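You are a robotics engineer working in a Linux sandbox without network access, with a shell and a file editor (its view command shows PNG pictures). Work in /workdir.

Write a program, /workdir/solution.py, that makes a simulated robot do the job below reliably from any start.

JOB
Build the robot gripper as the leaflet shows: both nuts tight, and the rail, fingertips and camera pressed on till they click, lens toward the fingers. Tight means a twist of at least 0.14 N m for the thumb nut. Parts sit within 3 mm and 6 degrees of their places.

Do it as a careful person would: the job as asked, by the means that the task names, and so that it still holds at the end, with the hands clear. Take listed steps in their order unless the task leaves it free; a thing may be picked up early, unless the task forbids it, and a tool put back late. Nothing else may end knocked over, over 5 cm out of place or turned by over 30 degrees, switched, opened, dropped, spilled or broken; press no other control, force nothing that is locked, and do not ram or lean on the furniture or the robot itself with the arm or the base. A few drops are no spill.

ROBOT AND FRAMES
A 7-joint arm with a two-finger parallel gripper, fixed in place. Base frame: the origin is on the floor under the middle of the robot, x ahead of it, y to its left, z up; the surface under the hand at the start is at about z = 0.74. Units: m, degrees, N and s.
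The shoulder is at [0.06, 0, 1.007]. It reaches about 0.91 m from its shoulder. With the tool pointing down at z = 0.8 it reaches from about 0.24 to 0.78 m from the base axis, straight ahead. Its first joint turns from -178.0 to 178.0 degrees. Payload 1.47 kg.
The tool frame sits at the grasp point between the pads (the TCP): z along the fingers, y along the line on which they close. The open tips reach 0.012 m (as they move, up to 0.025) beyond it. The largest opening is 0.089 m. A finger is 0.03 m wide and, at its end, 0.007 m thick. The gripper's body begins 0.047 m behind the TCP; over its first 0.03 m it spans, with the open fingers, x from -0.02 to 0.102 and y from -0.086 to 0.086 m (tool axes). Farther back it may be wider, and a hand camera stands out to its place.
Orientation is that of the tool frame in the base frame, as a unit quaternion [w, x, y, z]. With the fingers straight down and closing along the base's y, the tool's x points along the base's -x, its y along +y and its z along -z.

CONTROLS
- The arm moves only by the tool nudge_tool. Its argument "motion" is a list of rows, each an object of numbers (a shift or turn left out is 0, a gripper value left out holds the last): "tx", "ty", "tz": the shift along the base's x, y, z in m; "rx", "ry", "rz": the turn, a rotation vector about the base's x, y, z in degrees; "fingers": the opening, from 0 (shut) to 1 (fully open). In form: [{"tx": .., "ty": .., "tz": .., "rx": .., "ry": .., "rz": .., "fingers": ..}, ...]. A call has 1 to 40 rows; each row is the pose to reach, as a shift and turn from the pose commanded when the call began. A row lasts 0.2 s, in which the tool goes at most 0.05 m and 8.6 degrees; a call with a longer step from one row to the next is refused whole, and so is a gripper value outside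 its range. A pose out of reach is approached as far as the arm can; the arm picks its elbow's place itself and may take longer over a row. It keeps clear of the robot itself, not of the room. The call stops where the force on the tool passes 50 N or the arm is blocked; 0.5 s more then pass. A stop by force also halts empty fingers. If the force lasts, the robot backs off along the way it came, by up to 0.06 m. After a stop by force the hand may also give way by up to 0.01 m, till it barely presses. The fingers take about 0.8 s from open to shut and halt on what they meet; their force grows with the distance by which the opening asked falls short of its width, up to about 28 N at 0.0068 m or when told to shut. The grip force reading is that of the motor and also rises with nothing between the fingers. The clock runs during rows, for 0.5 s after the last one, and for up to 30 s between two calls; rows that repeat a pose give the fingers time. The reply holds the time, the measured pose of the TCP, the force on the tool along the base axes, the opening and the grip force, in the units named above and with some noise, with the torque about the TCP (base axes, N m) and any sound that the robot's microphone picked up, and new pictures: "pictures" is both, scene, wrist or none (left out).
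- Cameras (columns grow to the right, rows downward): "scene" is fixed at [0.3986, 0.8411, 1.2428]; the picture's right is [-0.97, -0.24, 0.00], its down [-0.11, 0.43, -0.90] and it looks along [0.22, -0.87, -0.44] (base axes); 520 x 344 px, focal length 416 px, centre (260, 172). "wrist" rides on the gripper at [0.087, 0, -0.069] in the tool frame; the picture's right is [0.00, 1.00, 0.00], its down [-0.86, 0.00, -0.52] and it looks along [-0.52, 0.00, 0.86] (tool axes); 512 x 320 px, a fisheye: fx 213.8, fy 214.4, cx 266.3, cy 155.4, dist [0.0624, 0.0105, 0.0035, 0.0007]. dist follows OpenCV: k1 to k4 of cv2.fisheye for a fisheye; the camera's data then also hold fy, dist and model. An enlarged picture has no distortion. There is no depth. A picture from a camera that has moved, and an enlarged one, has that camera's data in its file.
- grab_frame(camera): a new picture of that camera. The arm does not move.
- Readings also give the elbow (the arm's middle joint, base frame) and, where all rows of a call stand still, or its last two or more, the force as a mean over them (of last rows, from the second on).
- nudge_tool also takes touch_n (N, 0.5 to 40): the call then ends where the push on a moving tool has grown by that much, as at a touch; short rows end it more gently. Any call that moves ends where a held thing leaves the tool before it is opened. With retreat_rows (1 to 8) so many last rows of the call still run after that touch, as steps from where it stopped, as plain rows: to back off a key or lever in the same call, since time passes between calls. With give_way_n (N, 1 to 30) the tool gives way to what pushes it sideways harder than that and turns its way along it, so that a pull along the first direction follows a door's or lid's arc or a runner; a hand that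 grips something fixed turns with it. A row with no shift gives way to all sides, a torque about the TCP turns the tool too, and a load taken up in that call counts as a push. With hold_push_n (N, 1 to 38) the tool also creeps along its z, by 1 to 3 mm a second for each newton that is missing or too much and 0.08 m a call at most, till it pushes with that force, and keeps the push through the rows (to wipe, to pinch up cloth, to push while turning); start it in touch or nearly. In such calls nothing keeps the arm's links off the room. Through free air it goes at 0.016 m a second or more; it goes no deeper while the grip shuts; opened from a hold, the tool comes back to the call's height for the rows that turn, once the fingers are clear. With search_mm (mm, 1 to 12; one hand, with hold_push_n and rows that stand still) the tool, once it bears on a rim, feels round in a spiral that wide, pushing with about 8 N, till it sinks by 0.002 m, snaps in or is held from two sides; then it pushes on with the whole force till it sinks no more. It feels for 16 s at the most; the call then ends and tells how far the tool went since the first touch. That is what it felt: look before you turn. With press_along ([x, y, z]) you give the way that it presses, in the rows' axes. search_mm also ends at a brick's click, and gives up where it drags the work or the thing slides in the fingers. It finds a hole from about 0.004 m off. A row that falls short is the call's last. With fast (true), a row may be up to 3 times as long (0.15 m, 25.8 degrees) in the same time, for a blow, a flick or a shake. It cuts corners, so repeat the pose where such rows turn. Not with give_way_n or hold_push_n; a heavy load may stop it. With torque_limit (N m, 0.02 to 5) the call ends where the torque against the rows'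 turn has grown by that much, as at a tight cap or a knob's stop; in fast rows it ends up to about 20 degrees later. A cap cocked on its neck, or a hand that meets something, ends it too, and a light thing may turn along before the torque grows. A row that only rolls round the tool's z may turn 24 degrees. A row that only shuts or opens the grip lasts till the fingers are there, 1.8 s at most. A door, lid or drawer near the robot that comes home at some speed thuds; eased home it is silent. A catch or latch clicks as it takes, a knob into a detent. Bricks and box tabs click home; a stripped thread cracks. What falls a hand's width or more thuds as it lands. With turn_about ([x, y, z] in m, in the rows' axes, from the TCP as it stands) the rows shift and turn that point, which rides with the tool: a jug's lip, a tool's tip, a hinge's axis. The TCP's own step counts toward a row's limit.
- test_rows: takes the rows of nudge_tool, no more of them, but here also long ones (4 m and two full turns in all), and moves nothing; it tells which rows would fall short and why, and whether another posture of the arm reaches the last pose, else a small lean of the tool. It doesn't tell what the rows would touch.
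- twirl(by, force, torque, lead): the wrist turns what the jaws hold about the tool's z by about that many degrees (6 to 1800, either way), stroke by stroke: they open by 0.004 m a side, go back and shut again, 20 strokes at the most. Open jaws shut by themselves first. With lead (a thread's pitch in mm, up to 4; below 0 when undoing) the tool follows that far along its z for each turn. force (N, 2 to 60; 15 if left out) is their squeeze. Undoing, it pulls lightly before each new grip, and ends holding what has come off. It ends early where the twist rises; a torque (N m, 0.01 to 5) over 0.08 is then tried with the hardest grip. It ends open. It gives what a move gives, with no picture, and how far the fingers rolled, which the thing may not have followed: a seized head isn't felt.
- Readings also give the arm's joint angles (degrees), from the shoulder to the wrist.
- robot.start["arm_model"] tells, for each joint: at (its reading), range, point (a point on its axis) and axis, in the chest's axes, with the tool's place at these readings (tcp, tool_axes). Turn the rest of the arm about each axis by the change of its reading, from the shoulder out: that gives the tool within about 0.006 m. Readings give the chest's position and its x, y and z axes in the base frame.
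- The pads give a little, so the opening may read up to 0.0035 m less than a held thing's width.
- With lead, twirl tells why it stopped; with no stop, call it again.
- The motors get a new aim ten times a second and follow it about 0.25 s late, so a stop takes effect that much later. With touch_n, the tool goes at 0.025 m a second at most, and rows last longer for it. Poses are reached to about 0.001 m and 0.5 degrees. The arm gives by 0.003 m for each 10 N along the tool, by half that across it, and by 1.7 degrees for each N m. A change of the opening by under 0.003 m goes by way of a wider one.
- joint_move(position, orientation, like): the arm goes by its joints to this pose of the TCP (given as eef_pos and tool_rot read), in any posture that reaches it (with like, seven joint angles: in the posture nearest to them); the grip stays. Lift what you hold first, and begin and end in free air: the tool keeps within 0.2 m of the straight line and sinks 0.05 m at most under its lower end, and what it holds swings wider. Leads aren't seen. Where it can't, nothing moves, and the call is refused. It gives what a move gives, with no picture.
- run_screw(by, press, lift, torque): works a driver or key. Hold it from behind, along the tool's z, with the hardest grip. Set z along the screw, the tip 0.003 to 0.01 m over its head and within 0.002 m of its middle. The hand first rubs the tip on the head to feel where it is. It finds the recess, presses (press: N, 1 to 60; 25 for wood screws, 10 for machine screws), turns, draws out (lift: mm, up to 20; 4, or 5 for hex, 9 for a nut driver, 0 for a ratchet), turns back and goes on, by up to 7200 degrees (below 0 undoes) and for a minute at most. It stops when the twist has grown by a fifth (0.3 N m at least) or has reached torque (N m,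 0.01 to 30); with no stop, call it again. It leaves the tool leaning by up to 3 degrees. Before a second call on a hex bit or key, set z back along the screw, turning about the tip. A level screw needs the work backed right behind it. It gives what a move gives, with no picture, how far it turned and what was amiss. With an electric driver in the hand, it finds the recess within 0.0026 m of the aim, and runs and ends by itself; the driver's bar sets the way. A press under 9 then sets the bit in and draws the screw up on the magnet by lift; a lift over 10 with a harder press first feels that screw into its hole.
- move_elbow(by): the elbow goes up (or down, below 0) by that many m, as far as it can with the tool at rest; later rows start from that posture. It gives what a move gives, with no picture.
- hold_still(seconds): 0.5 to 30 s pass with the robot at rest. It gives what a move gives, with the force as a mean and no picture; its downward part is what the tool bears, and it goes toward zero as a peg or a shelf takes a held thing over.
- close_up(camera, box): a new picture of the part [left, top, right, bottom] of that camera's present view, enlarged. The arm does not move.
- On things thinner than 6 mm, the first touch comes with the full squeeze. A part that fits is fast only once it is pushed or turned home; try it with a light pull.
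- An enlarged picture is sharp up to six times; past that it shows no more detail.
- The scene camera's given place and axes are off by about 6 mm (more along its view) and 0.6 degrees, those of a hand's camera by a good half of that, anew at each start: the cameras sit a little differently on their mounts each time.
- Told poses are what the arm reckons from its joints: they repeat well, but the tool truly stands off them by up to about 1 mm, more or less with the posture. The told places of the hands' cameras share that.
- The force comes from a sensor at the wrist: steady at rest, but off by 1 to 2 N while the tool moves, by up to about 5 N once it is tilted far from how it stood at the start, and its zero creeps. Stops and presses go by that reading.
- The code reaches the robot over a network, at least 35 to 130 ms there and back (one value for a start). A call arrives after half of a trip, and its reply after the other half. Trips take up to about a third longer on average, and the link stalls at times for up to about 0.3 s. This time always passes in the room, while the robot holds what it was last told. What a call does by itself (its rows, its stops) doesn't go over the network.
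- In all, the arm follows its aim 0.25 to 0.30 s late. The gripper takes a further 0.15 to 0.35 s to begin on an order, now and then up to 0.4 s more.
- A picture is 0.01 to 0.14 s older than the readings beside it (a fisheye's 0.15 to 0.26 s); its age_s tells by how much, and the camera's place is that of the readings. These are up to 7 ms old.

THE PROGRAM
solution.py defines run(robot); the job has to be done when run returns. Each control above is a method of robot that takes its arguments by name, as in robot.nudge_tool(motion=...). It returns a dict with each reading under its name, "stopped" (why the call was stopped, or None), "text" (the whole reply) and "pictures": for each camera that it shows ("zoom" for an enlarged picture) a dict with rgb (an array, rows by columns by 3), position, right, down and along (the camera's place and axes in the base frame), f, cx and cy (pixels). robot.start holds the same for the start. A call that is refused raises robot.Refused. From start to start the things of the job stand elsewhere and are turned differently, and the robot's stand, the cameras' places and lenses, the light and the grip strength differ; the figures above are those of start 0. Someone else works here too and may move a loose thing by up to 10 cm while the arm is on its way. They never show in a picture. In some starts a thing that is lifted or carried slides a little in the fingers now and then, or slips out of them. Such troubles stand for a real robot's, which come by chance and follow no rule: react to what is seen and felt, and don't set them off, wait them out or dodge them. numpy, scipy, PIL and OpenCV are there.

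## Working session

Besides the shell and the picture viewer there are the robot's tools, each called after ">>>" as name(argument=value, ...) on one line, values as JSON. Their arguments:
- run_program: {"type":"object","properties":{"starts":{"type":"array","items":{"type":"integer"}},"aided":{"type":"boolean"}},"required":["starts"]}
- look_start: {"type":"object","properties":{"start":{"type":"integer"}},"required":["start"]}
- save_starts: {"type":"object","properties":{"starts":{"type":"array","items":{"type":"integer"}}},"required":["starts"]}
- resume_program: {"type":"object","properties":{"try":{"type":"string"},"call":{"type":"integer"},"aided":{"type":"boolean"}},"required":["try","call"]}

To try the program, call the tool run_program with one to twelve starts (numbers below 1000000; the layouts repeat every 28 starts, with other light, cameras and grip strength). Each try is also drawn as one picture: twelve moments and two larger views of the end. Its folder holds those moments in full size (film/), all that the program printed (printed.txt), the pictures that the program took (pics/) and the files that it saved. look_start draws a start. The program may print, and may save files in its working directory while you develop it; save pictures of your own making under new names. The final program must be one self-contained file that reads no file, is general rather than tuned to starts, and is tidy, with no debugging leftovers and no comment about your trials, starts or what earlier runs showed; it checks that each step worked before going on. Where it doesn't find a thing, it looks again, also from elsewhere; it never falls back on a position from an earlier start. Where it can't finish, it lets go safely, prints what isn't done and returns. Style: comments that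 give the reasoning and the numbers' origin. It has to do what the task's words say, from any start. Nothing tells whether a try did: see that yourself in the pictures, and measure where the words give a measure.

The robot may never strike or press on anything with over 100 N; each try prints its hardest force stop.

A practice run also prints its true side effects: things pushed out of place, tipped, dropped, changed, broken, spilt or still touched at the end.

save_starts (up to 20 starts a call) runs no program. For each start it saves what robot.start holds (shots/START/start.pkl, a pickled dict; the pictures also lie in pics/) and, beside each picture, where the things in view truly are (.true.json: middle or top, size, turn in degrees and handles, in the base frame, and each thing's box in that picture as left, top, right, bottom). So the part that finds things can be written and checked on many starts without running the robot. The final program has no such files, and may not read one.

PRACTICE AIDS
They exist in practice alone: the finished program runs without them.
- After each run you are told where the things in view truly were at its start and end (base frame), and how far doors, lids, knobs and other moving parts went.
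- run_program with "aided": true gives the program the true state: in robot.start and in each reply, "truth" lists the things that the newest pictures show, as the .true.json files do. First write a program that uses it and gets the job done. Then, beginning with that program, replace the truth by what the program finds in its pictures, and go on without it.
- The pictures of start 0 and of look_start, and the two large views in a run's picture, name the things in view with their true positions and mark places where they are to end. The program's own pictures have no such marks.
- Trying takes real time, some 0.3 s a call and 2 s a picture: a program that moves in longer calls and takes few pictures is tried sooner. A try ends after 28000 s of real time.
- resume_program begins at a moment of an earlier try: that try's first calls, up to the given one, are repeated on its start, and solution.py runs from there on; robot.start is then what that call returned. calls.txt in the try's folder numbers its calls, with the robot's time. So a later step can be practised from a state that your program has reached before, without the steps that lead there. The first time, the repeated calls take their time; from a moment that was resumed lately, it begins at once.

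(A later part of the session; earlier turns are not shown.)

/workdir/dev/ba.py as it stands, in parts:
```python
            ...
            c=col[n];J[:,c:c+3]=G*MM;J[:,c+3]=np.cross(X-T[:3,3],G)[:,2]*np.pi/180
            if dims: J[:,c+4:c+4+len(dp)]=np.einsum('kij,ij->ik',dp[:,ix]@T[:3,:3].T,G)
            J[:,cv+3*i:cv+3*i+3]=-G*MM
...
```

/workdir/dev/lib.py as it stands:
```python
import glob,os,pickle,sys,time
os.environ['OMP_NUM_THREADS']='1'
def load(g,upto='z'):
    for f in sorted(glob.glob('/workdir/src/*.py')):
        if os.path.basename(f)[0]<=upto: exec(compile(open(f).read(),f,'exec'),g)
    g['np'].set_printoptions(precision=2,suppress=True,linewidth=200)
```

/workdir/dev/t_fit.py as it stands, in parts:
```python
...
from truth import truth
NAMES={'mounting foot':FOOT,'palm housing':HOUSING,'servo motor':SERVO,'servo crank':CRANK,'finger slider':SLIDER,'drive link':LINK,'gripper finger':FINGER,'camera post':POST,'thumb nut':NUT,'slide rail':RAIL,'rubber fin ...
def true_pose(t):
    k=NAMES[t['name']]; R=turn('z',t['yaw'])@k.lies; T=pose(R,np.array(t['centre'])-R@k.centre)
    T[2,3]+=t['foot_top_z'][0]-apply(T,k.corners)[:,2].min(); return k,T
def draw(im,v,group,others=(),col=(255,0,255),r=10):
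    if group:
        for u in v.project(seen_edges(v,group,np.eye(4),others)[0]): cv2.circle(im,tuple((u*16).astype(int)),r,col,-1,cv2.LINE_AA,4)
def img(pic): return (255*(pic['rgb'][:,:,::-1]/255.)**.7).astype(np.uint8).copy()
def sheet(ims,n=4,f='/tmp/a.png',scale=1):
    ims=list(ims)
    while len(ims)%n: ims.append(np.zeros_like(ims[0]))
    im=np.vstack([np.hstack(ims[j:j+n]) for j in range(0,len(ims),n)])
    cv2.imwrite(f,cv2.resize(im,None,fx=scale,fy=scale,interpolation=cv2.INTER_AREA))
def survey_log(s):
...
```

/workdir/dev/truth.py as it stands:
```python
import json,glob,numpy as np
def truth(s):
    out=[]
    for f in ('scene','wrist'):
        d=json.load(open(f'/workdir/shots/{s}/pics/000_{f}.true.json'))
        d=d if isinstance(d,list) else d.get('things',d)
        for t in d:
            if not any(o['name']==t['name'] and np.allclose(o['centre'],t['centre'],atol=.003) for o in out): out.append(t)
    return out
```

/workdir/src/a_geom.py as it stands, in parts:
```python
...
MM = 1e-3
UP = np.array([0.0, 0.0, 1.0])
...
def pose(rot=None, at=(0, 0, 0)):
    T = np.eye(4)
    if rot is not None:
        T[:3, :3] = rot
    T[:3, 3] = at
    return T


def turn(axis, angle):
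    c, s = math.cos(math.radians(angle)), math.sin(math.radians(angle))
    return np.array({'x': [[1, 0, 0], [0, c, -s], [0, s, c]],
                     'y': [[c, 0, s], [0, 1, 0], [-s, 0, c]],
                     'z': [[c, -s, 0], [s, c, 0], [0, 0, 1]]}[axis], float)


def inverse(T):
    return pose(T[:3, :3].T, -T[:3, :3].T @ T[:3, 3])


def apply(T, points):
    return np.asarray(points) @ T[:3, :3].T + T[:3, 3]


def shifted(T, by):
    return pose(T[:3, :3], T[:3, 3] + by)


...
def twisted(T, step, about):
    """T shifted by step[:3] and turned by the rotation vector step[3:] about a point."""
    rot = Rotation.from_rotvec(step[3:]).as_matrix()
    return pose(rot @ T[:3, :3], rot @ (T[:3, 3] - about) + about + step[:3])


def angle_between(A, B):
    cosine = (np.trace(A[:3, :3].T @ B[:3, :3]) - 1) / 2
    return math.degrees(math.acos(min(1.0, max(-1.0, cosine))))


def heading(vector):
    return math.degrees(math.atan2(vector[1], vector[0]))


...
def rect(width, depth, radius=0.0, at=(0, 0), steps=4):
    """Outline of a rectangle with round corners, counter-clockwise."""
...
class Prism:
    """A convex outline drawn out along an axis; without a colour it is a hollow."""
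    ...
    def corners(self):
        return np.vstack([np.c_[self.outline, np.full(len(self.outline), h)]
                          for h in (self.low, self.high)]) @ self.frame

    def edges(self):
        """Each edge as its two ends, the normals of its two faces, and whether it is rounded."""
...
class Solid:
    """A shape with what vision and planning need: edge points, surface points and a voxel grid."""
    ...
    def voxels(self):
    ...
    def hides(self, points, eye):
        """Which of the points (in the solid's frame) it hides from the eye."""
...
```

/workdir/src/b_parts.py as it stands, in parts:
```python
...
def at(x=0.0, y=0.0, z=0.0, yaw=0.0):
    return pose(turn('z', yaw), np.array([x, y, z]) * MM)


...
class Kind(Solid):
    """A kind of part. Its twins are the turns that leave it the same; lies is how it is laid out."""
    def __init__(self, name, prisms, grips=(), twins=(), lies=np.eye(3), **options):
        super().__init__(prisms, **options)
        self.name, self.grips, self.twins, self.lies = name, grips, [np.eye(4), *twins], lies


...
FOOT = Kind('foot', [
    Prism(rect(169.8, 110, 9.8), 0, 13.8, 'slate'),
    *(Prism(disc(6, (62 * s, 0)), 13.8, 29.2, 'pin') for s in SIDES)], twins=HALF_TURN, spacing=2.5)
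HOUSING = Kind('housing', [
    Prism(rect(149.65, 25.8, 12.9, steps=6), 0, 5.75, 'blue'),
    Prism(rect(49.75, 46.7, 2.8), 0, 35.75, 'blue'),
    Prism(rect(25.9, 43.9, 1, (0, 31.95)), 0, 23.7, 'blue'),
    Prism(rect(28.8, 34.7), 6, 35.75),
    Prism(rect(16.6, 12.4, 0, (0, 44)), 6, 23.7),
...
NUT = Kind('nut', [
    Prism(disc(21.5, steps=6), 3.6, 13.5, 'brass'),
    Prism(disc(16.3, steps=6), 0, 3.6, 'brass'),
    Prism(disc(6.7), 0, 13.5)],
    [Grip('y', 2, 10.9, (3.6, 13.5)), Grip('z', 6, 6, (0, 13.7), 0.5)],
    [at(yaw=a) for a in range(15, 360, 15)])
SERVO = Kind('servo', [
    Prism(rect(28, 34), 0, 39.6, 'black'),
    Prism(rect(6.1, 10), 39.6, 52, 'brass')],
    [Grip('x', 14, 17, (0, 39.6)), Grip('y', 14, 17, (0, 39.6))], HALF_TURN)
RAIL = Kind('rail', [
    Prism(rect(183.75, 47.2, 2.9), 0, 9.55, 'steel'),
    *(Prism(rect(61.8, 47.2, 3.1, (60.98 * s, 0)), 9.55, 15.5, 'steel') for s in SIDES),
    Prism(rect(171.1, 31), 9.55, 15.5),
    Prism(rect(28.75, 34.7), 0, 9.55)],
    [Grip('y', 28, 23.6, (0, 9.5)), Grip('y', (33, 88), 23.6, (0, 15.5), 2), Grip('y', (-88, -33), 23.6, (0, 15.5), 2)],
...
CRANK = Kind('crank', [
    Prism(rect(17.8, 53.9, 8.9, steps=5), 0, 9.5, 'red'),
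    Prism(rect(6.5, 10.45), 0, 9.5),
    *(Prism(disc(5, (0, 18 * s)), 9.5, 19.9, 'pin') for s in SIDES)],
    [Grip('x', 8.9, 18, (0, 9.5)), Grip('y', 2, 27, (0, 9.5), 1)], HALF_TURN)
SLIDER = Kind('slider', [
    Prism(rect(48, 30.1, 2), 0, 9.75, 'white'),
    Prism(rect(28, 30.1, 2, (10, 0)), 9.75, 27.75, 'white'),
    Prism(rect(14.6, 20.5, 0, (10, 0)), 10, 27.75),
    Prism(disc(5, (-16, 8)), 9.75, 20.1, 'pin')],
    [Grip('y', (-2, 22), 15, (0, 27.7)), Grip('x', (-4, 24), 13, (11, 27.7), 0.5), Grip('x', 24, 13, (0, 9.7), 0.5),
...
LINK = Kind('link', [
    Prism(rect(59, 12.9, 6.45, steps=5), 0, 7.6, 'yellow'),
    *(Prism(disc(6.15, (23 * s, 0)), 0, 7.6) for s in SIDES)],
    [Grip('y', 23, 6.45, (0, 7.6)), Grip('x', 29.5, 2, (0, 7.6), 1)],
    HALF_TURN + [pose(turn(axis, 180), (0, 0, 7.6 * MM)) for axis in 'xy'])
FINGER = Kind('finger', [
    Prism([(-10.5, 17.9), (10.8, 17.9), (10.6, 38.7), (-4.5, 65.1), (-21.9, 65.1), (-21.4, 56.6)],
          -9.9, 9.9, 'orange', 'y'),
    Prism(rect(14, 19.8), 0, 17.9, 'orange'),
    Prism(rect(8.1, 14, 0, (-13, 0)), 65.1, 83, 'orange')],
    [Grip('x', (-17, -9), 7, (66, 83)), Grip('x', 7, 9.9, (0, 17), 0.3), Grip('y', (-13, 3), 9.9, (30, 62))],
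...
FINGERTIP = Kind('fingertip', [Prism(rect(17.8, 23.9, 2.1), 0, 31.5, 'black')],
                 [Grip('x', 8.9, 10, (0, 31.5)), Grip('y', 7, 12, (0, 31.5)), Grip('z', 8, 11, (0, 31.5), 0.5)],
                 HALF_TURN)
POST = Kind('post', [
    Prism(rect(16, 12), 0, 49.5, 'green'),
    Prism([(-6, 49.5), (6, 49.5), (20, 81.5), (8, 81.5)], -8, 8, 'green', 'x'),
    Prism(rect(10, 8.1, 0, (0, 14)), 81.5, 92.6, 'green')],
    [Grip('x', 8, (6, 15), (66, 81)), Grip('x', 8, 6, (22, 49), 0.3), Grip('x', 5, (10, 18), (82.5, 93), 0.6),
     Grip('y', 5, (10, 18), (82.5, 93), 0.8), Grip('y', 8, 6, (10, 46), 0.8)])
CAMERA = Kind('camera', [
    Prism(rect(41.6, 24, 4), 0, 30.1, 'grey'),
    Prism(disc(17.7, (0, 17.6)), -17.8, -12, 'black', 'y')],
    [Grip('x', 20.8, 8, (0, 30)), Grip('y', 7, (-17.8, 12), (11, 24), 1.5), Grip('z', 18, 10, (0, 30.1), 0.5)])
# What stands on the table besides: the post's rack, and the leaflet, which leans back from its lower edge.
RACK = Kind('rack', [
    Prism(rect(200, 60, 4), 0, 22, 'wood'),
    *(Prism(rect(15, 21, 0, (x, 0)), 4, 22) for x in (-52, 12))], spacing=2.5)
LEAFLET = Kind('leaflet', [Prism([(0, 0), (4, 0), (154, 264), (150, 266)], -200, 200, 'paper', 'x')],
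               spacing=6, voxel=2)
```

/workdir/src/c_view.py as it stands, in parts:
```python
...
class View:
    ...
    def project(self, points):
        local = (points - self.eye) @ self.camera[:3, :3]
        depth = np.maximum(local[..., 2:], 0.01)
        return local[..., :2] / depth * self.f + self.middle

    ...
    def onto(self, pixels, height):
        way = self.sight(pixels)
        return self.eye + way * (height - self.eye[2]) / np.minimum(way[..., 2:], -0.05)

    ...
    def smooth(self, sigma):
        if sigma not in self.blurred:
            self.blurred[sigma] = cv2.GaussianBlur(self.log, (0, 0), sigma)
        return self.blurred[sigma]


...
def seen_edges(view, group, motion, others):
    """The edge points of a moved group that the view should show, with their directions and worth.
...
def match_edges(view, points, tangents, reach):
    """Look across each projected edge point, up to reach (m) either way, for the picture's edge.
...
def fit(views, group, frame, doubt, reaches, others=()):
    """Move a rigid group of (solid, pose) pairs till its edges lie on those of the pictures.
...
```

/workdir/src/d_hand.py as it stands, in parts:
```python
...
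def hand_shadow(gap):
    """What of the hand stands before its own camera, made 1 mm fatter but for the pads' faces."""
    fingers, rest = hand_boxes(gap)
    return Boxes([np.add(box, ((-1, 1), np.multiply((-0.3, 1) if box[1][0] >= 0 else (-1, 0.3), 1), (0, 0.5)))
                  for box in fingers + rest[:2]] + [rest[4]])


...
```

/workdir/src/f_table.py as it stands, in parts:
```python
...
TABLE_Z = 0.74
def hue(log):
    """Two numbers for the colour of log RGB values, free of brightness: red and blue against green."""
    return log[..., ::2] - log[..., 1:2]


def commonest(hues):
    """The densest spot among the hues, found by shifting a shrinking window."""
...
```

View /tmp/a.png

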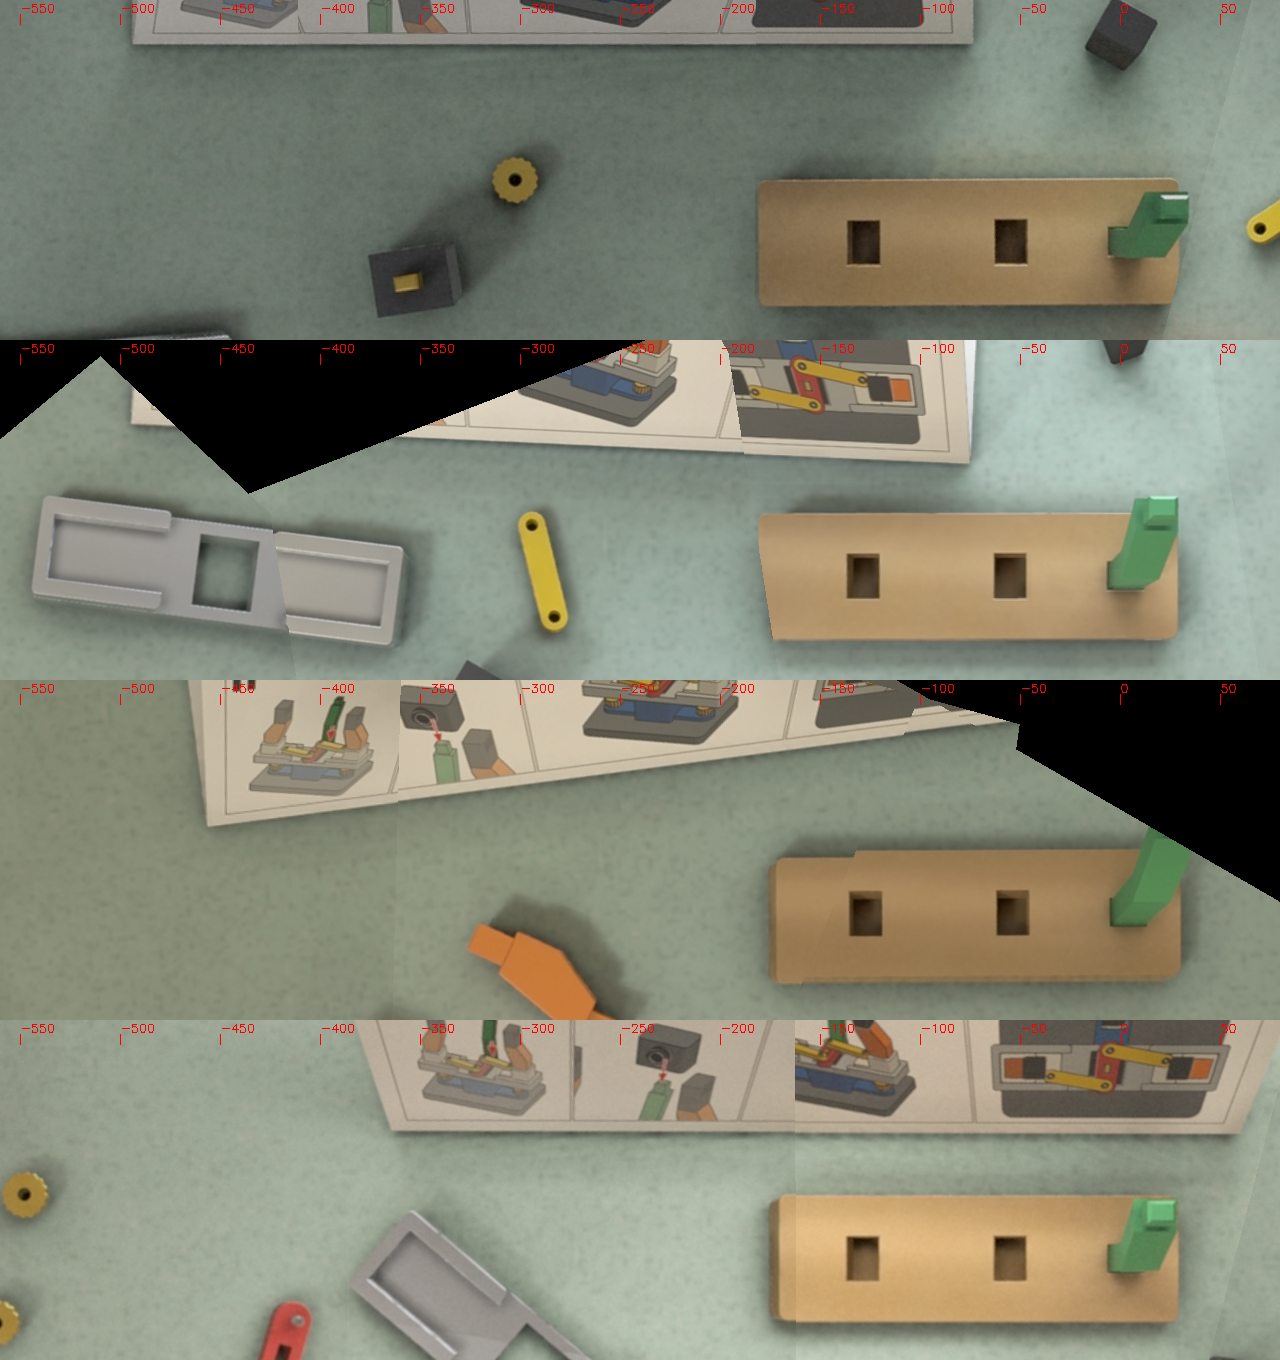

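```bash
cd /workdir/dev && cat > dims.py <<'E'
from t_fit import *
def allpts(prisms,counts=None,sp=2.0):
    out=[];cs=[];k=0
    for p in prisms:
        for (a,b,_,_),_ in p.edges():
            c=max(1,round(np.linalg.norm(b-a)/(sp*MM))) if counts is None else counts[k]; k+=1; cs.append(c)
            out.append(a+(b-a)*((np.arange(c)+.5)/c)[:,None])
    return np.vstack(out),cs
def fitdims(f,d,scenes,reaches,sp=2.0,voxel=.5):
    # scenes: list of [views,T,others]
    for reach in reaches:
        S=Solid(f(d),sp,voxel);p0,cs=allpts(S.prisms,None,sp);dp=np.array([((allpts(f({**d,k:d[k]+.002}),cs)[0]-p0)/.002)[S.kept] for k in d])
        n=len(d);N=n+3*len(scenes);H=np.eye(N)*.05;g=np.zeros(N);rs=[]
        for i,(V,T,oth) in enumerate(scenes):
            for v in V:
                X,t,_=seen_edges(v,[(S,T)],np.eye(4),[(hand_shadow(.089),v.tool),*oth])
                if len(X)<5: continue
                loc=apply(inverse(T),X); ix=np.array([np.argmin(((S.points-q)**2).sum(1)) for q in loc])
                off,ac,w=match_edges(v,X,t,reach*MM);off=off/MM;w=w/(1+(off/(.4*reach))**2)**2
                J=np.zeros((len(X),N));J[:,:n]=np.einsum('kij,ij->ik',dp[:,ix]@T[:3,:3].T,ac)/MM
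                J[:,n+3*i:n+3*i+2]=ac[:,:2];J[:,n+3*i+2]=np.cross(X-T[:3,3],ac)[:,2]/MM*np.pi/180
                H+=J.T@(J*w[:,None]);g+=J.T@(w*off);rs+=list(np.abs(off))
        x=np.linalg.solve(H,g)
        for k,dx in zip(d,x): d[k]+=dx
        for i,sc in enumerate(scenes): a=x[n+3*i:n+3*i+3]; sc[1]=twisted(sc[1],np.r_[a[:2]*MM,0,0,0,np.radians(a[2])],sc[1][:3,3])
    print({k:round(float(v),2) for k,v in d.items()},np.median(rs))
if __name__=='__main__':
    R=[];F=[];P=[]
    for s,(lx,ly,la) in zip((13,1,26,9),((-284,98,0),(-285,68,-2.6),(-248,74,7.2),(-153,64,0))):
        L,V=survey_log(s); k,T=[true_pose(t) for t in truth(s) if t['name']=='camera post'][0]; P.append(T)
        G=T.copy();G[2,3]=.74
        R.append([V,G@at(-72,0,0),[(POST,T)]]);F.append([V,G@at(lx,ly,0,la),[]])
    fitdims(lambda d:[Prism(rect(d['L'],d['W'],d['r']),0,d['h'],'wood'),*(Prism(rect(d['w'],d['d'],0,(d[x],0)),4,d['h']) for x in 'ab')],dict(L=200,W=60,r=4,h=20,w=15,d=21,a=-50,b=20),R,(4,4,3,3,2,2,1.5,1,1,1,1))
    for sc,T in zip(R,P): print((inverse(sc[1])@T)[:3,3]/MM)
    fitdims(lambda d:[Prism([(0,0),(2,0),(d['y']+2,264),(d['y'],264)],-d['w'],d['w'],'paper','x')],dict(y=140,w=210),F,(6,5,4,3,3,2,2,1.5,1.5),6,2)
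    for sc in F: print(sc[1][:3,3],heading(sc[1][:3,0]))
E
python dims.py
```

```text
{'L': 200.46, 'W': 60.27, 'r': 4.92, 'h': 15.95, 'w': 12.64, 'd': 21.19, 'a': -48.82, 'b': 21.05} 0.1853722138401177
[75.44  0.02  4.  ]
[74.57 -0.12  4.  ]
[73.84  0.45  4.  ]
[74.7  -0.16  4.  ]
{'y': 131.96, 'w': 210.5} 0.14048585861082036
[0.81 0.01 0.74] -89.97767280737936
[0.8  0.22 0.74] -92.75379398228162
[ 0.85 -0.27  0.74] -87.46282431731251
[ 0.82 -0.07  0.74] -90.23828603634996
```

```bash
cd /workdir && python - <<'E'
p='/workdir/src/b_parts.py'; s=open(p).read()
a=s.index("RACK = Kind")
s=s[:a]+'''RACK = Kind('rack', [
    Prism(rect(200, 60, 5), 0, 16, 'wood'),
    *(Prism(rect(15, 21, 0, (x, 0)), 4, 16) for x in (-50, 20))], spacing=2.5)
LEAFLET = Kind('leaflet', [Prism([(0, 0), (3, 0), (135, 264), (132, 264)], -210, 210, 'paper', 'x')],
               spacing=6, voxel=2)
POST_IN_RACK = at(75, 0, 4)
'''
open(p,'w').write(s)
E
cat > src/g_find.py <<'E'


# ---------------------------------------------------------------------------
# Finding things: colour gives the spot, the silhouette the turn, the edges the pose
# ---------------------------------------------------------------------------

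def green_of(views):
    """The table's hue under this light: the commonest among the greener half of the pictures."""
    hues = np.vstack([hue(view.smooth(2.0)[::8, ::8]).reshape(-1, 2) for view in views])
    return commonest(hues[hues.sum(1) <= np.median(hues.sum(1))])


def tints(view, green):
    """Each second pixel's hue and brightness, against those of the table around it."""
    log = cv2.resize(view.smooth(1.0), None, fx=0.5, fy=0.5, interpolation=cv2.INTER_AREA)
    image = np.dstack([hue(log), log.mean(-1)])
    bare = np.linalg.norm(image[..., :2] - green, axis=-1) < 0.08
    for _ in range(2):
        weight = cv2.erode(bare.astype(np.float32), np.ones((5, 5)))[..., None] + 1e-6
        mean = (image * weight).sum((0, 1)) / weight.sum()
        wide = lambda a: cv2.blur(cv2.blur(a, (61, 61)), (61, 61))
        table = (wide(image * weight) + 0.01 * mean) / (wide(weight)[..., None] + 0.01)
        tint = image - table
        bare = (np.linalg.norm(tint[..., :2], axis=-1) < 0.06) & (np.abs(tint[..., 2]) < 0.5)
    return tint


def silhouette(view, solid, T, corner, size):
    """The solid's silhouette in a window of the half-size picture."""
    mask = np.zeros(size[::-1], np.uint8)
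    for prism in solid.prisms:
        if prism.colour:
            pixels = (view.project(apply(T, prism.corners())) - 0.5) / 2 - corner
            cv2.fillConvexPoly(mask, cv2.convexHull((pixels * 8).astype(np.int32)), 1, shift=3)
    return mask
E
cat > /tmp/t.py <<'E'
import sys; sys.path.insert(0,'/workdir/dev')
from t_fit import *
import collections
st=collections.defaultdict(list)
for s,(lx,ly,la) in zip((13,1,26,9),((-284,98,0),(-285,68,-2.6),(-248,74,7.2),(-153,64,0))):
    L,V=survey_log(s); g=green_of(V); print(s,g)
    G=[true_pose(t) for t in truth(s)]; T=[T for k,T in G if k is POST][0]
    G+=[(RACK,T@inverse(POST_IN_RACK)),(LEAFLET,T@at(lx,ly,-4,la))]
    px=collections.defaultdict(list)
    for v in V:
        ti=tints(v,g); al=np.zeros((256,256),np.uint8)
        for k,T in G:
            m=silhouette(v,k,T,(0,0),(256,256)); al|=m; m=cv2.erode(m,np.ones((3,3))); m[215:]=0
            px[k.name].append(ti[m>0])
        al[215:]=1; px['~table'].append(ti[cv2.dilate(al,np.ones((5,5)))==0][::20])
    for n in px: st[n].append((s,np.percentile(np.vstack(px[n]),[15,50,85],axis=0).T))
for n in sorted(st):
    print(n)
    for s,p in st[n]: print('   ',*p)
E
python /tmp/t.py
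```

```text
13 [-0.13 -0.11]
1 [-0.11 -0.12]
26 [-0.06 -0.22]
9 [-0.07 -0.16]
camera
    [0.07 0.1  0.1 ] [0.09 0.13 0.13] [-0.38 -0.03 -0.01]
crank
    [0.66 1.   1.06] [0.02 0.05 0.07] [-0.68 -0.48 -0.38]
    [0.82 1.02 1.14] [0.01 0.02 0.03] [-0.68 -0.5  -0.43]
    [0.76 1.07 1.12] [0.02 0.04 0.06] [-0.78 -0.53 -0.48]
    [0.79 1.07 1.16] [-0.    0.02  0.03] [-0.68 -0.55 -0.46]
finger
    [0.65 0.71 0.73] [-0.83 -0.74 -0.55] [-0.25 -0.17 -0.1 ]
    [0.64 0.69 0.7 ] [-0.88 -0.76 -0.58] [-0.39 -0.25 -0.19]
    [0.69 0.71 0.72] [-0.74 -0.66 -0.58] [-0.27 -0.19 -0.15]
    [0.55 0.62 0.67] [-0.7  -0.53 -0.42] [-0.82 -0.27 -0.1 ]
fingertip
    [0.09 0.12 0.13] [0.06 0.12 0.13] [-1.08 -0.87 -0.7 ]
    [0.08 0.12 0.14] [-0.02  0.09  0.12] [-1.33 -0.98 -0.83]
    [0.09 0.12 0.13] [0.08 0.12 0.13] [-0.98 -0.83 -0.8 ]
    [0.09 0.12 0.13] [0.09 0.13 0.14] [-0.96 -0.85 -0.82]
foot
    [0.09 0.09 0.1 ] [0.12 0.12 0.13] [-0.19 -0.1   0.02]
    [0.08 0.09 0.1 ] [0.12 0.12 0.13] [-0.17 -0.14 -0.11]
    [0.08 0.09 0.1 ] [0.12 0.13 0.14] [-0.14 -0.11 -0.07]
    [0.09 0.09 0.1 ] [0.11 0.12 0.13] [-0.22 -0.17 -0.14]
housing
    [-0.31 -0.27 -0.14] [0.48 0.53 0.56] [-1.41 -0.41 -0.24]
    [-0.26 -0.24 -0.17] [0.45 0.51 0.53] [-0.84 -0.49 -0.28]
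    [-0.27 -0.23 -0.16] [0.48 0.51 0.54] [-1.27 -0.42 -0.25]
    [-0.29 -0.25 -0.19] [0.45 0.52 0.55] [-1.18 -0.53 -0.29]
leaflet
    [0.13 0.15 0.16] [0.03 0.06 0.08] [-0.49  0.19  0.45]
    [0.17 0.19 0.22] [-0.08 -0.03 -0.01] [-0.52  0.05  0.49]
    [0.14 0.15 0.17] [-0.    0.02  0.05] [-0.26  0.36  0.49]
    [0.16 0.18 0.2 ] [-0.02  0.    0.02] [-0.69 -0.01  0.1 ]
link
    [0.28 0.3  0.32] [-1.47 -1.27 -0.97] [-0.43 -0.24 -0.16]
    [0.29 0.3  0.31] [-1.35 -1.25 -1.01] [-0.71 -0.22 -0.12]
    [0.29 0.3  0.31] [-1.36 -1.24 -1.01] [-0.4  -0.17 -0.13]
    [0.26 0.29 0.31] [-1.37 -1.27 -0.9 ] [-0.28 -0.22 -0.15]
nut
    [0.29 0.35 0.36] [-0.77 -0.74 -0.56] [-0.55 -0.38 -0.35]
    [0.27 0.32 0.35] [-0.83 -0.77 -0.67] [-0.67 -0.3  -0.15]
    [0.26 0.33 0.35] [-0.8  -0.75 -0.61] [-0.59 -0.33 -0.11]
    [0.26 0.3  0.34] [-0.78 -0.71 -0.61] [-0.55 -0.35 -0.01]
post
    [-0.47 -0.42 -0.26] [-0.4  -0.34 -0.29] [-0.79 -0.65 -0.56]
    [-0.47 -0.44 -0.27] [-0.48 -0.41 -0.35] [-0.91 -0.66 -0.57]
    [-0.48 -0.46 -0.35] [-0.42 -0.4  -0.35] [-0.5  -0.38 -0.32]
    [-0.51 -0.4  -0.25] [-0.4  -0.37 -0.34] [-0.85 -0.55 -0.33]
rack
    [0.31 0.35 0.37] [-0.33 -0.3  -0.26] [-0.56 -0.06  0.08]
    [0.32 0.35 0.36] [-0.34 -0.3  -0.27] [-0.44 -0.11  0.02]
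    [0.35 0.37 0.38] [-0.32 -0.29 -0.27] [-0.25 -0.15 -0.03]
    [0.34 0.35 0.37] [-0.38 -0.32 -0.29] [-0.37 -0.16  0.02]
rail
    [0.06 0.1  0.11] [0.07 0.11 0.12] [-0.19  0.14  0.33]
    [0.05 0.12 0.15] [0.02 0.05 0.1 ] [-0.17  0.15  0.2 ]
    [0.07 0.1  0.11] [0.06 0.1  0.12] [-0.31  0.01  0.23]
    [0.07 0.12 0.14] [0.05 0.09 0.1 ] [-0.37 -0.19 -0.09]
servo
    [0.09 0.12 0.18] [0.03 0.1  0.13] [-0.97 -0.79 -0.63]
    [0.12 0.14 0.35] [-0.03  0.08  0.1 ] [-1.01 -0.82 -0.59]
    [0.09 0.11 0.32] [-0.    0.07  0.11] [-1.06 -0.85 -0.64]
    [0.03 0.06 0.21] [0.   0.02 0.06] [-1.27 -1.2  -0.91]
slider
    [0.12 0.13 0.15] [0.02 0.06 0.07] [-0.45  0.2   0.49]
    [0.11 0.13 0.14] [0.   0.06 0.07] [-0.35  0.2   0.44]
    [0.12 0.13 0.14] [0.01 0.06 0.08] [-0.33  0.23  0.48]
    [0.11 0.12 0.14] [0.01 0.06 0.08] [-0.37  0.25  0.46]
~table
    [-0.01 -0.    0.01] [-0.01  0.    0.01] [-0.04  0.    0.04]
    [-0.01 -0.    0.01] [-0.    0.    0.01] [-0.04  0.01  0.03]
    [-0.01 -0.    0.01] [-0.  0.  0.] [-0.04  0.    0.03]
    [-0.01 -0.    0.01] [-0.01  0.    0.01] [-0.03  0.    0.03]
```

```bash
cd /workdir && cat > src/g_find.py <<'E'


# ---------------------------------------------------------------------------
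# Finding things: colour gives the spot, the silhouette the turn, the edges the pose
# ---------------------------------------------------------------------------

# Each colour against the table's beside it, in log units: red, blue, and the range of brightness.
TINTS = {'red': (1.05, 0.03, -1.5, 0.3), 'orange': (0.69, -0.68, -1.3, 0.4), 'blue': (-0.25, 0.52, -1.8, 0.3),
         'yellow': (0.30, -1.27, -1.1, 0.4), 'brass': (0.33, -0.74, -1.2, 0.5), 'green': (-0.43, -0.38, -1.4, 0.3),
         'wood': (0.35, -0.31, -0.9, 0.5), 'black': (0.12, 0.10, -3.0, -0.5), 'slate': (0.10, 0.12, -0.8, 0.35),
         'grey': (0.10, 0.12, -0.9, 0.45), 'steel': (0.11, 0.09, -0.8, 0.8), 'white': (0.13, 0.06, -1.0, 1.0),
         'paper': (0.17, 0.01, -0.7, 1.0)}


def green_of(views):
    """The table's hue under this light: the commonest among the greener half of the pictures."""
    hues = np.vstack([hue(view.smooth(2.0)[::8, ::8]).reshape(-1, 2) for view in views])
    return commonest(hues[hues.sum(1) <= np.median(hues.sum(1))])


class Scan:
    """A view at half size, with each pixel's colour taken against that of the table around it."""

    def __init__(self, view, green, gap):
        self.view, self.hand = view, (hand_shadow(gap), view.tool)
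        log = cv2.resize(view.smooth(1.0), None, fx=0.5, fy=0.5, interpolation=cv2.INTER_AREA)
        image = np.dstack([hue(log), log.mean(-1)])
        self.size = np.array(image.shape[1::-1])
        self.ground = view.onto(np.indices(self.size).T * 2 + 0.5, TABLE_Z)
        back = inverse(view.tool)
        self.open = ~self.hand[0].hides(apply(back, self.ground.reshape(-1, 3)), apply(back, view.eye))
        self.open = self.open.reshape(image.shape[:2])
        bare = np.linalg.norm(image[..., :2] - green, axis=-1) < 0.08
        for _ in range(2):
            weight = cv2.erode((bare & self.open).astype(np.float32), np.ones((5, 5))) + 1e-6
            sums = np.dstack([image * weight[..., None], weight])
            sums = cv2.blur(cv2.blur(sums, (61, 61)), (61, 61)) + 0.01 * sums.mean((0, 1))
            self.tint = image - sums[..., :3] / sums[..., 3:]
            bare = (np.linalg.norm(self.tint[..., :2], axis=-1) < 0.06) & (np.abs(self.tint[..., 2]) < 0.7)
        self.bare = bare & self.open

    def coloured(self, colour):
        """Where the colour shows. Shade takes up to 40 % off a hue's strength."""
        *own, dark, bright = TINTS[colour]
        own, hues = np.array(own), self.tint[..., :2]
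        strength = np.clip(hues @ own / (own @ own), 0.6 if own @ own > 0.1 else 1, 1.1)
        near = np.linalg.norm(hues - strength[..., None] * own, axis=-1) < 0.075 + 0.08 * np.linalg.norm(own)
        return near & (self.tint[..., 2] > dark) & (self.tint[..., 2] < bright) & self.open & ~self.bare

    def silhouette(self, solid, T, corner=(0, 0), size=None):
        mask = np.zeros((self.size if size is None else size)[::-1], np.uint8)
        for prism in solid.prisms:
            if prism.colour:
                pixels = (self.view.project(apply(T, prism.corners())) - 0.5) / 2 - corner
                cv2.fillConvexPoly(mask, cv2.convexHull((pixels * 8).astype(np.int32)), 1, shift=3)
        return mask

    def fill(self, kind, T):
        """Pixels within the silhouette that have the kind's colour, that show bare table, and all."""
        inside = (cv2.erode(self.silhouette(kind, T), np.ones((3, 3))) > 0) & self.open
        return np.array([(self.coloured(kind.colour) & inside).sum(), (self.bare & inside).sum(), inside.sum()])

    def guesses(self, kind, rests, known, floor):
        """Rough poses for the kind at each patch of its colour that no known thing explains.

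        floor tells the height at which a thing would lie at a given point, or None off the table.
        """
        mask = self.coloured(kind.colour)
        for other, T in known:
            if np.linalg.norm(np.subtract(TINTS[other.colour][:2], TINTS[kind.colour][:2])) < 0.6 or other is LEAFLET:
                mask &= cv2.dilate(self.silhouette(other, T), np.ones((3, 3))) == 0
        mask = cv2.morphologyEx(mask.astype(np.uint8), cv2.MORPH_OPEN, np.ones((3, 3)))
        field = mask.astype(np.float32) - self.bare
        _, _, boxes, middles = cv2.connectedComponentsWithStats(mask)
        for (left, top, width, height, area), middle in zip(boxes[1:], middles[1:]):
            level = floor(self.view.onto(middle * 2 + 0.5, TABLE_Z + 0.01))
            if level is not None:
                patch = (np.array([left, top]), np.array([width, height]), area, middle)
                found = [g for rest in rests for g in self.turned(kind, shifted(rest, level * UP), patch, field)]
                found.sort(key=lambda g: -g[0])
                yield [T for score, T in found[:6 + 2 * len(rests)] if score > max(0.4, found[0][0] - 0.2)]

    def turned(self, kind, rest, patch, field):
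        """For each turn of a resting kind, the place where its silhouette covers the patch best."""
        corner, extent, area, middle = patch
        height = apply(rest, kind.centre)[2]
        seed = self.view.onto(middle * 2 + 0.5, height)
        half = int(0.65 * self.view.f * kind.radius / ((seed - self.view.eye) @ self.view.camera[:3, 2])) + 4
        if half > 200:
            return
        middle, size = middle.round().astype(int), np.array([2 * half + 1] * 2)
        slack = np.maximum(extent // 2, half // 2)
        around = cv2.warpAffine(field, np.c_[np.eye(2), half + slack - middle], size + 2 * slack, flags=cv2.INTER_NEAREST)
        upright = sum(np.allclose(rest[2, :3], (rest @ twin)[2, :3], atol=0.01) for twin in kind.twins)
        for yaw in np.arange(0, 360 / upright, 7.5 if kind.radius > 0.06 else 15):
            T = pose(turn('z', yaw)) @ rest
            T = shifted(T, seed - apply(T, kind.centre))
            inside = self.silhouette(kind, T, middle - half, size)
            if not 0.3 * inside.sum() < area < 8 * inside.sum():
                continue
            ring = cv2.dilate(inside, np.ones((7, 7))) - inside
            match = cv2.matchTemplate(around, inside - np.float32(0.4) * ring, cv2.TM_CCORR)
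            _, best, _, where = cv2.minMaxLoc(match)
            there = self.view.onto((middle + where - slack) * 2 + 0.5, height)
            yield best / (inside.sum() + 0.4 * ring.sum()), shifted(T, there - seed)


def settled(views, kind, T, others, shift=8, reaches=(6, 4, 3, 2, 1.2, 1)):
    """Fit a thing that lies on a level surface; its height is known to about the arm's own error."""
    result = fit(views, [(kind, T)], pose(at=apply(T, kind.centre)), (shift, shift, 0.5, 0.05, 0.05, 1.5 * shift),
                 reaches, others)
    return result.motion @ T, result


def sightings(scans, kind, rests, known, floor):
    """All places where the scans show a thing of this kind, as (merit, pose), the best first."""
    found = []
    hands = [scan.hand for scan in scans]
    for scan in scans:
        for guesses in scan.guesses(kind, rests, known, floor):
            if guesses and not any(merit > 0.8 and apart(kind, T, guesses[0]) < 0.01 for merit, T in found):
                fits = [settled([scan.view], kind, T, [scan.hand]) for T in guesses]
                T = max(fits, key=lambda f: f[1].share * f[1].count ** 0.25)[0]
                T, result = settled([s.view for s in scans], kind, T, known, 3, (3, 2, 2))
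                own, bare, whole = sum(s.fill(kind, T) for s in scans)
                merits = [settled([s.view], kind, T, [s.hand, *known], 2, (2, 1.2, 1))[1] for s in scans]
                count = sum(m.count for m in merits)
                if whole > 20 and count > 12:
                    share = count / sum(m.count / max(m.share, 1e-6) for m in merits)
                    found.append((math.sqrt(share * max(0, own - bare) / whole), T))
    return sorted(found, key=lambda f: -f[0])


def apart(kind, A, B):
    return np.linalg.norm(apply(A, kind.centre) - apply(B, kind.centre))


def table_points(scans):
    """Points of the table that the scans show bare."""
    patches = [cv2.erode(scan.bare.astype(np.uint8), np.ones((7, 7)))[::3, ::3] > 0 for scan in scans]
    return np.vstack([scan.ground[::3, ::3][patch] for scan, patch in zip(scans, patches)])[:, :2]


def leaflet_places(scans):
    """The leaflet's pose, from the longest straight border of paper and table that is no table edge.

    Where not all of its lower edge was seen, there is a pose for each end that it may have.
    """
    border = []
    for scan in scans:
        paper = cv2.morphologyEx(scan.coloured('paper').astype(np.uint8), cv2.MORPH_OPEN, np.ones((2, 2)))
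        table = cv2.morphologyEx(scan.bare.astype(np.uint8), cv2.MORPH_OPEN, np.ones((5, 5)))
        border.append(scan.ground[(paper > 0) & (cv2.dilate(table, np.ones((5, 5))) > 0)][:, :2])
    border = np.unique((np.vstack(border) / 0.003).round(), axis=0) * 0.003
    hull = ConvexHull(table_points(scans)).equations
    inner = border[(border @ hull[:, :2].T + hull[:, 2]).max(1) < -0.02]
    if len(inner) < 60:
        return []
    ways = np.array([turn('z', a)[:2, 0] for a in np.arange(-100, 100, 0.5)])
    bins = np.arange(0.5, 1.2, 0.003)
    votes = np.array([np.convolve(np.histogram(inner @ way, bins)[0], (1, 1, 1), 'same') for way in ways])
    k, n = np.unravel_index(votes.argmax(), votes.shape)
    back, along = ways[k], ways[k][::-1] * (1, -1)
    edge = border[np.abs(border @ back - bins[n] - 0.0015) < 0.005]
    marks = np.sort(edge @ along)
    held = np.searchsorted(marks, marks + 0.425) - np.arange(len(marks))
    first, last = marks[held.argmax()], marks[held.argmax() + held.max() - 1]
    if last - first < 0.15:
        return []
    return [pose(turn('z', heading(along)), (*(back * np.median(edge @ back) + along * middle), TABLE_Z))
            for middle in (first + 0.21, last - 0.21)]
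E
python - <<'E'
p='/workdir/src/b_parts.py'; s=open(p).read()
s=s.replace("""        self.name, self.grips, self.twins, self.lies = name, grips, [np.eye(4), *twins], lies
""","""        self.name, self.colour, self.grips = name, prisms[0].colour, grips
        self.twins, self.usual = [np.eye(4), *twins], self.resting(lies)

    def resting(self, rot):
        \"\"\"The pose in which the part, so turned, stands on the plane z = 0 over the origin.\"\"\"
        return pose(rot, (*-(rot @ self.centre)[:2], -(self.corners @ rot[2]).min()))

    @functools.cached_property
    def weight_at(self):
        return self.low + (np.argwhere(self.voxels()).mean(0) - 0.5) * self.voxel

    @functools.cached_property
    def rests(self):
        \"\"\"The ways in which the part can lie on a table and bear a tilt of 6 degrees, the usual one first.\"\"\"
        found, arms = [self.usual], self.corners - self.weight_at
        for down in ConvexHull(self.corners).equations[:, :3]:
            rot = Rotation.align_vectors([-UP], [down])[0].as_matrix()
            tilted = np.array([(turn('x', 1) @ turn('z', a) @ rot)[2] for a in range(0, 360, 15)])
            rise = (-arms @ tilted.T).max(0) / (arms @ down).max() - 1
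            known = any((rest @ twin)[2, :3] @ down < -0.998 for rest in found for twin in self.twins)
            if rise.min() > math.radians(1) * math.tan(math.radians(6)) - 2e-4 and not known:
                found.append(self.resting(rot))
        return found
""")
open(p,'w').write(s)
E
sed -i "s/@k.lies/@k.usual[:3,:3]/" dev/t_fit.py
cat > dev/t_det.py <<'E'
from t_fit import *
for k in NAMES.values(): print(k.name,k.weight_at/MM,[r[2,:3].round(2).tolist() for r in k.rests])
for s in map(int,sys.argv[1:]):
    L,V=survey_log(s); t0=time.time(); g=green_of(V); S=[Scan(v,g,.089) for v in V]
    known=[(LEAFLET,T) for T in leaflet_places(S)]; print(s,'leaflet',[(T[:2,3].round(3),heading(T[:3,0])) for k,T in known],round(time.time()-t0,1))
    G=[true_pose(t) for t in truth(s)]; hull=ConvexHull(table_points(S)).equations
    floor=lambda p: TABLE_Z if (hull[:,:2]@p[:2]+hull[:,2]).max()<-0.01 else None
    for k,n in ((FOOT,1),(RACK,1),(RAIL,1),(HOUSING,1),(FINGER,2),(LINK,2),(CRANK,1),(SERVO,1),(SLIDER,2),(CAMERA,1),(FINGERTIP,2),(NUT,2)):
        t0=time.time(); F=sightings(S,k,[k.usual],known,floor); row='';got=[]
        for m,T in F:
            if any(apart(k,T,U)<.015 for U in got): row+=f' ({m:.2f})'; continue
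            e=[(apart(k,T,U),min(angle_between(T@w,U) for w in k.twins)) for kk,U in G if kk is k]
            row+=f' | {m:.2f}'+(' %.1fmm %.1f'%(min(e)[0]/MM,min(e)[1]) if e else ''); got.append(T)
        known+=[(k,T) for T in got[:n]]
        print('  ',k.name,row,f'[{time.time()-t0:.1f}s]')
    ims=[img(l['pic']) for l in L]
    for im,v in zip(ims,V): draw(im,v,known,[(hand_shadow(.089),v.tool)])
    sheet(ims,5,f'/tmp/d{s}.png',.75)
E
cd dev; python t_det.py 13 9 1 26
```

```text
foot [0.08 0.   7.04] [[0.0, 0.0, 1.0], [-0.0, -1.0, 0.0], [-0.0, -0.28, -0.96], [-0.0, 0.0, -1.0]]
housing [-0.05  7.14 13.24] [[0.0, 0.0, 1.0], [0.0, 1.0, 0.0], [-0.0, -1.0, 0.0], [-0.61, -0.8, 0.0], [0.61, -0.8, 0.0], [-0.0, 0.0, -1.0]]
servo [ 0.    0.   20.45] [[0.0, 0.0, 1.0], [-1.0, 0.0, 0.0], [0.0, 1.0, 0.0]]
crank [ 0.06 -0.01  5.17] [[0.0, 0.0, 1.0], [1.0, 0.0, 0.0], [-0.0, 0.0, -1.0]]
slider [ 3.88  0.31 10.57] [[0.0, 0.0, 1.0], [-1.0, 0.0, 0.0], [0.0, 1.0, 0.0], [-0.0, -1.0, 0.0], [-0.0, 0.0, -1.0]]
link [0.   0.05 4.  ] [[0.0, 0.0, 1.0], [-0.0, -1.0, 0.0]]
finger [-4.71  0.08 37.75] [[0.0, 1.0, 0.0], [-0.91, 0.0, -0.4], [-0.0, -1.0, 0.0], [0.97, 0.0, 0.25]]
post [ 0.   3.4 43.5] [[0.0, 0.0, 1.0], [-0.0, -0.99, 0.17], [0.0, 1.0, 0.0], [1.0, 0.0, 0.0], [-1.0, 0.0, 0.0]]
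nut [0.   0.   7.56] [[0.0, 0.0, 1.0], [-0.61, -0.79, -0.0], [-0.0, 0.0, -1.0], [-0.81, 0.11, 0.58]]
rail [0.21 0.17 6.05] [[0.0, 0.0, 1.0], [0.0, 1.0, 0.0], [-0.0, 0.0, -1.0]]
fingertip [ 0.09  0.04 15.75] [[0.0, 0.0, 1.0], [1.0, 0.0, 0.0], [0.0, 1.0, 0.0], [-0.0, 0.0, -1.0]]
camera [ 0.14 -0.61 15.34] [[0.0, 0.0, 1.0], [0.0, 0.83, 0.55], [-1.0, 0.0, 0.0], [1.0, 0.0, 0.0], [-0.0, -1.0, 0.0], [0.0, 1.0, 0.0], [-0.0, 0.0, -1.0]]
13 leaflet [(array([0.81, 0.  ]), -90.0), (array([0.81, 0.01]), -90.0)] 0.8
   foot  | 0.92 1.8mm 0.3 [0.4s]
   rack  | 0.90 [0.4s]
   rail  | 0.81 1.0mm 0.1 (0.73) [0.4s]
   housing  | 0.89 1.2mm 0.1 [0.3s]
   finger  | 0.93 0.4mm 0.2 | 0.87 1.3mm 0.3 [0.3s]
   link  | 0.90 1.5mm 0.2 | 0.88 0.8mm 0.3 [0.1s]
   crank  | 0.90 1.5mm 0.2 [0.1s]
   servo  | 0.79 1.2mm 0.3 (0.79) [0.3s]
   slider  | 0.94 0.4mm 0.4 | 0.88 1.3mm 1.2 | 0.55 174.1mm 33.7 (0.45) [0.6s]
   camera  | 0.85 6.5mm 179.9 [0.2s]
   fingertip  | 0.98 1.3mm 0.3 | 0.90 1.4mm 0.4 [0.2s]
   nut  | 0.87 361.7mm 1.5 | 0.84 0.8mm 0.8 [0.1s]
9 leaflet [(array([ 0.81, -0.07]), -90.5), (array([ 0.81, -0.07]), -90.5)] 0.8
   foot  | 0.92 1.2mm 0.1 [0.3s]
   rack  | 0.92 [0.3s]
   rail  | 0.75 1.8mm 0.2 [0.2s]
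   housing  | 0.93 1.5mm 0.2 [0.4s]
   finger  | 0.94 1.4mm 0.5 | 0.91 1.8mm 0.3 [0.3s]
   link  | 0.89 3.1mm 0.7 | 0.85 1.6mm 0.1 [0.2s]
   crank  | 0.88 1.6mm 0.7 [0.1s]
   servo  | 0.76 1.1mm 1.3 [0.2s]
   slider  | 0.92 1.3mm 0.2 | 0.91 1.2mm 0.3 | 0.47 78.0mm 127.8 [0.4s]
   camera  | 0.79 [0.2s]
   fingertip  | 0.96 2.0mm 0.2 | 0.75 0.9mm 0.4 [0.2s]
   nut  | 0.83 0.7mm 7.2 | 0.81 1.4mm 3.8 [0.1s]
1 leaflet [(array([0.8 , 0.22]), -93.0), (array([0.8 , 0.23]), -93.0)] 0.6
   foot  | 0.91 1.4mm 0.2 [0.3s]
   rack  | 0.92 [0.2s]
   rail  | 0.74 0.7mm 0.2 (0.69) [0.3s]
   housing  | 0.94 0.9mm 0.0 [0.3s]
   finger  | 0.89 1.1mm 0.1 | 0.83 0.7mm 0.2 [0.2s]
   link  | 0.93 0.6mm 0.5 | 0.93 0.3mm 0.1 [0.2s]
   crank  | 0.90 1.5mm 0.5 [0.1s]
   servo  | 0.66 1.1mm 0.1 [0.1s]
   slider  | 0.94 0.9mm 0.0 | 0.93 1.2mm 0.3 | 0.38 130.6mm 0.9 [0.3s]
   camera  | 0.80 [0.1s]
   fingertip  | 0.94 1.9mm 0.1 [0.1s]
   nut  | 0.83 1.1mm 2.6 | 0.83 0.7mm 0.6 [0.1s]
26 leaflet [(array([ 0.85, -0.27]), -87.5), (array([ 0.85, -0.26]), -87.5)] 0.7
   foot  | 0.90 1.3mm 0.1 [0.4s]
   rack  | 0.92 [0.3s]
   rail  | 0.76 0.7mm 0.1 (0.68) [0.3s]
   housing  | 0.93 0.9mm 0.1 [0.3s]
   finger  | 0.92 1.5mm 0.3 | 0.91 0.7mm 0.2 (0.63) [0.3s]
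   link  | 0.93 2.3mm 0.1 | 0.90 1.9mm 0.1 [0.2s]
   crank  | 0.88 1.5mm 0.3 [0.1s]
   servo  | 0.80 1.2mm 1.0 [0.2s]
   slider  | 0.92 1.2mm 0.5 | 0.87 1.5mm 0.3 | 0.44 194.3mm 2.6 (0.43) (0.42) [0.7s]
   camera  | 0.88 [0.2s]
   fingertip  | 0.97 0.7mm 0.7 | 0.89 2.4mm 0.2 [0.2s]
   nut  | 0.91 0.9mm 3.1 | 0.84 2.9mm 6.0 (0.52) [0.2s]
```

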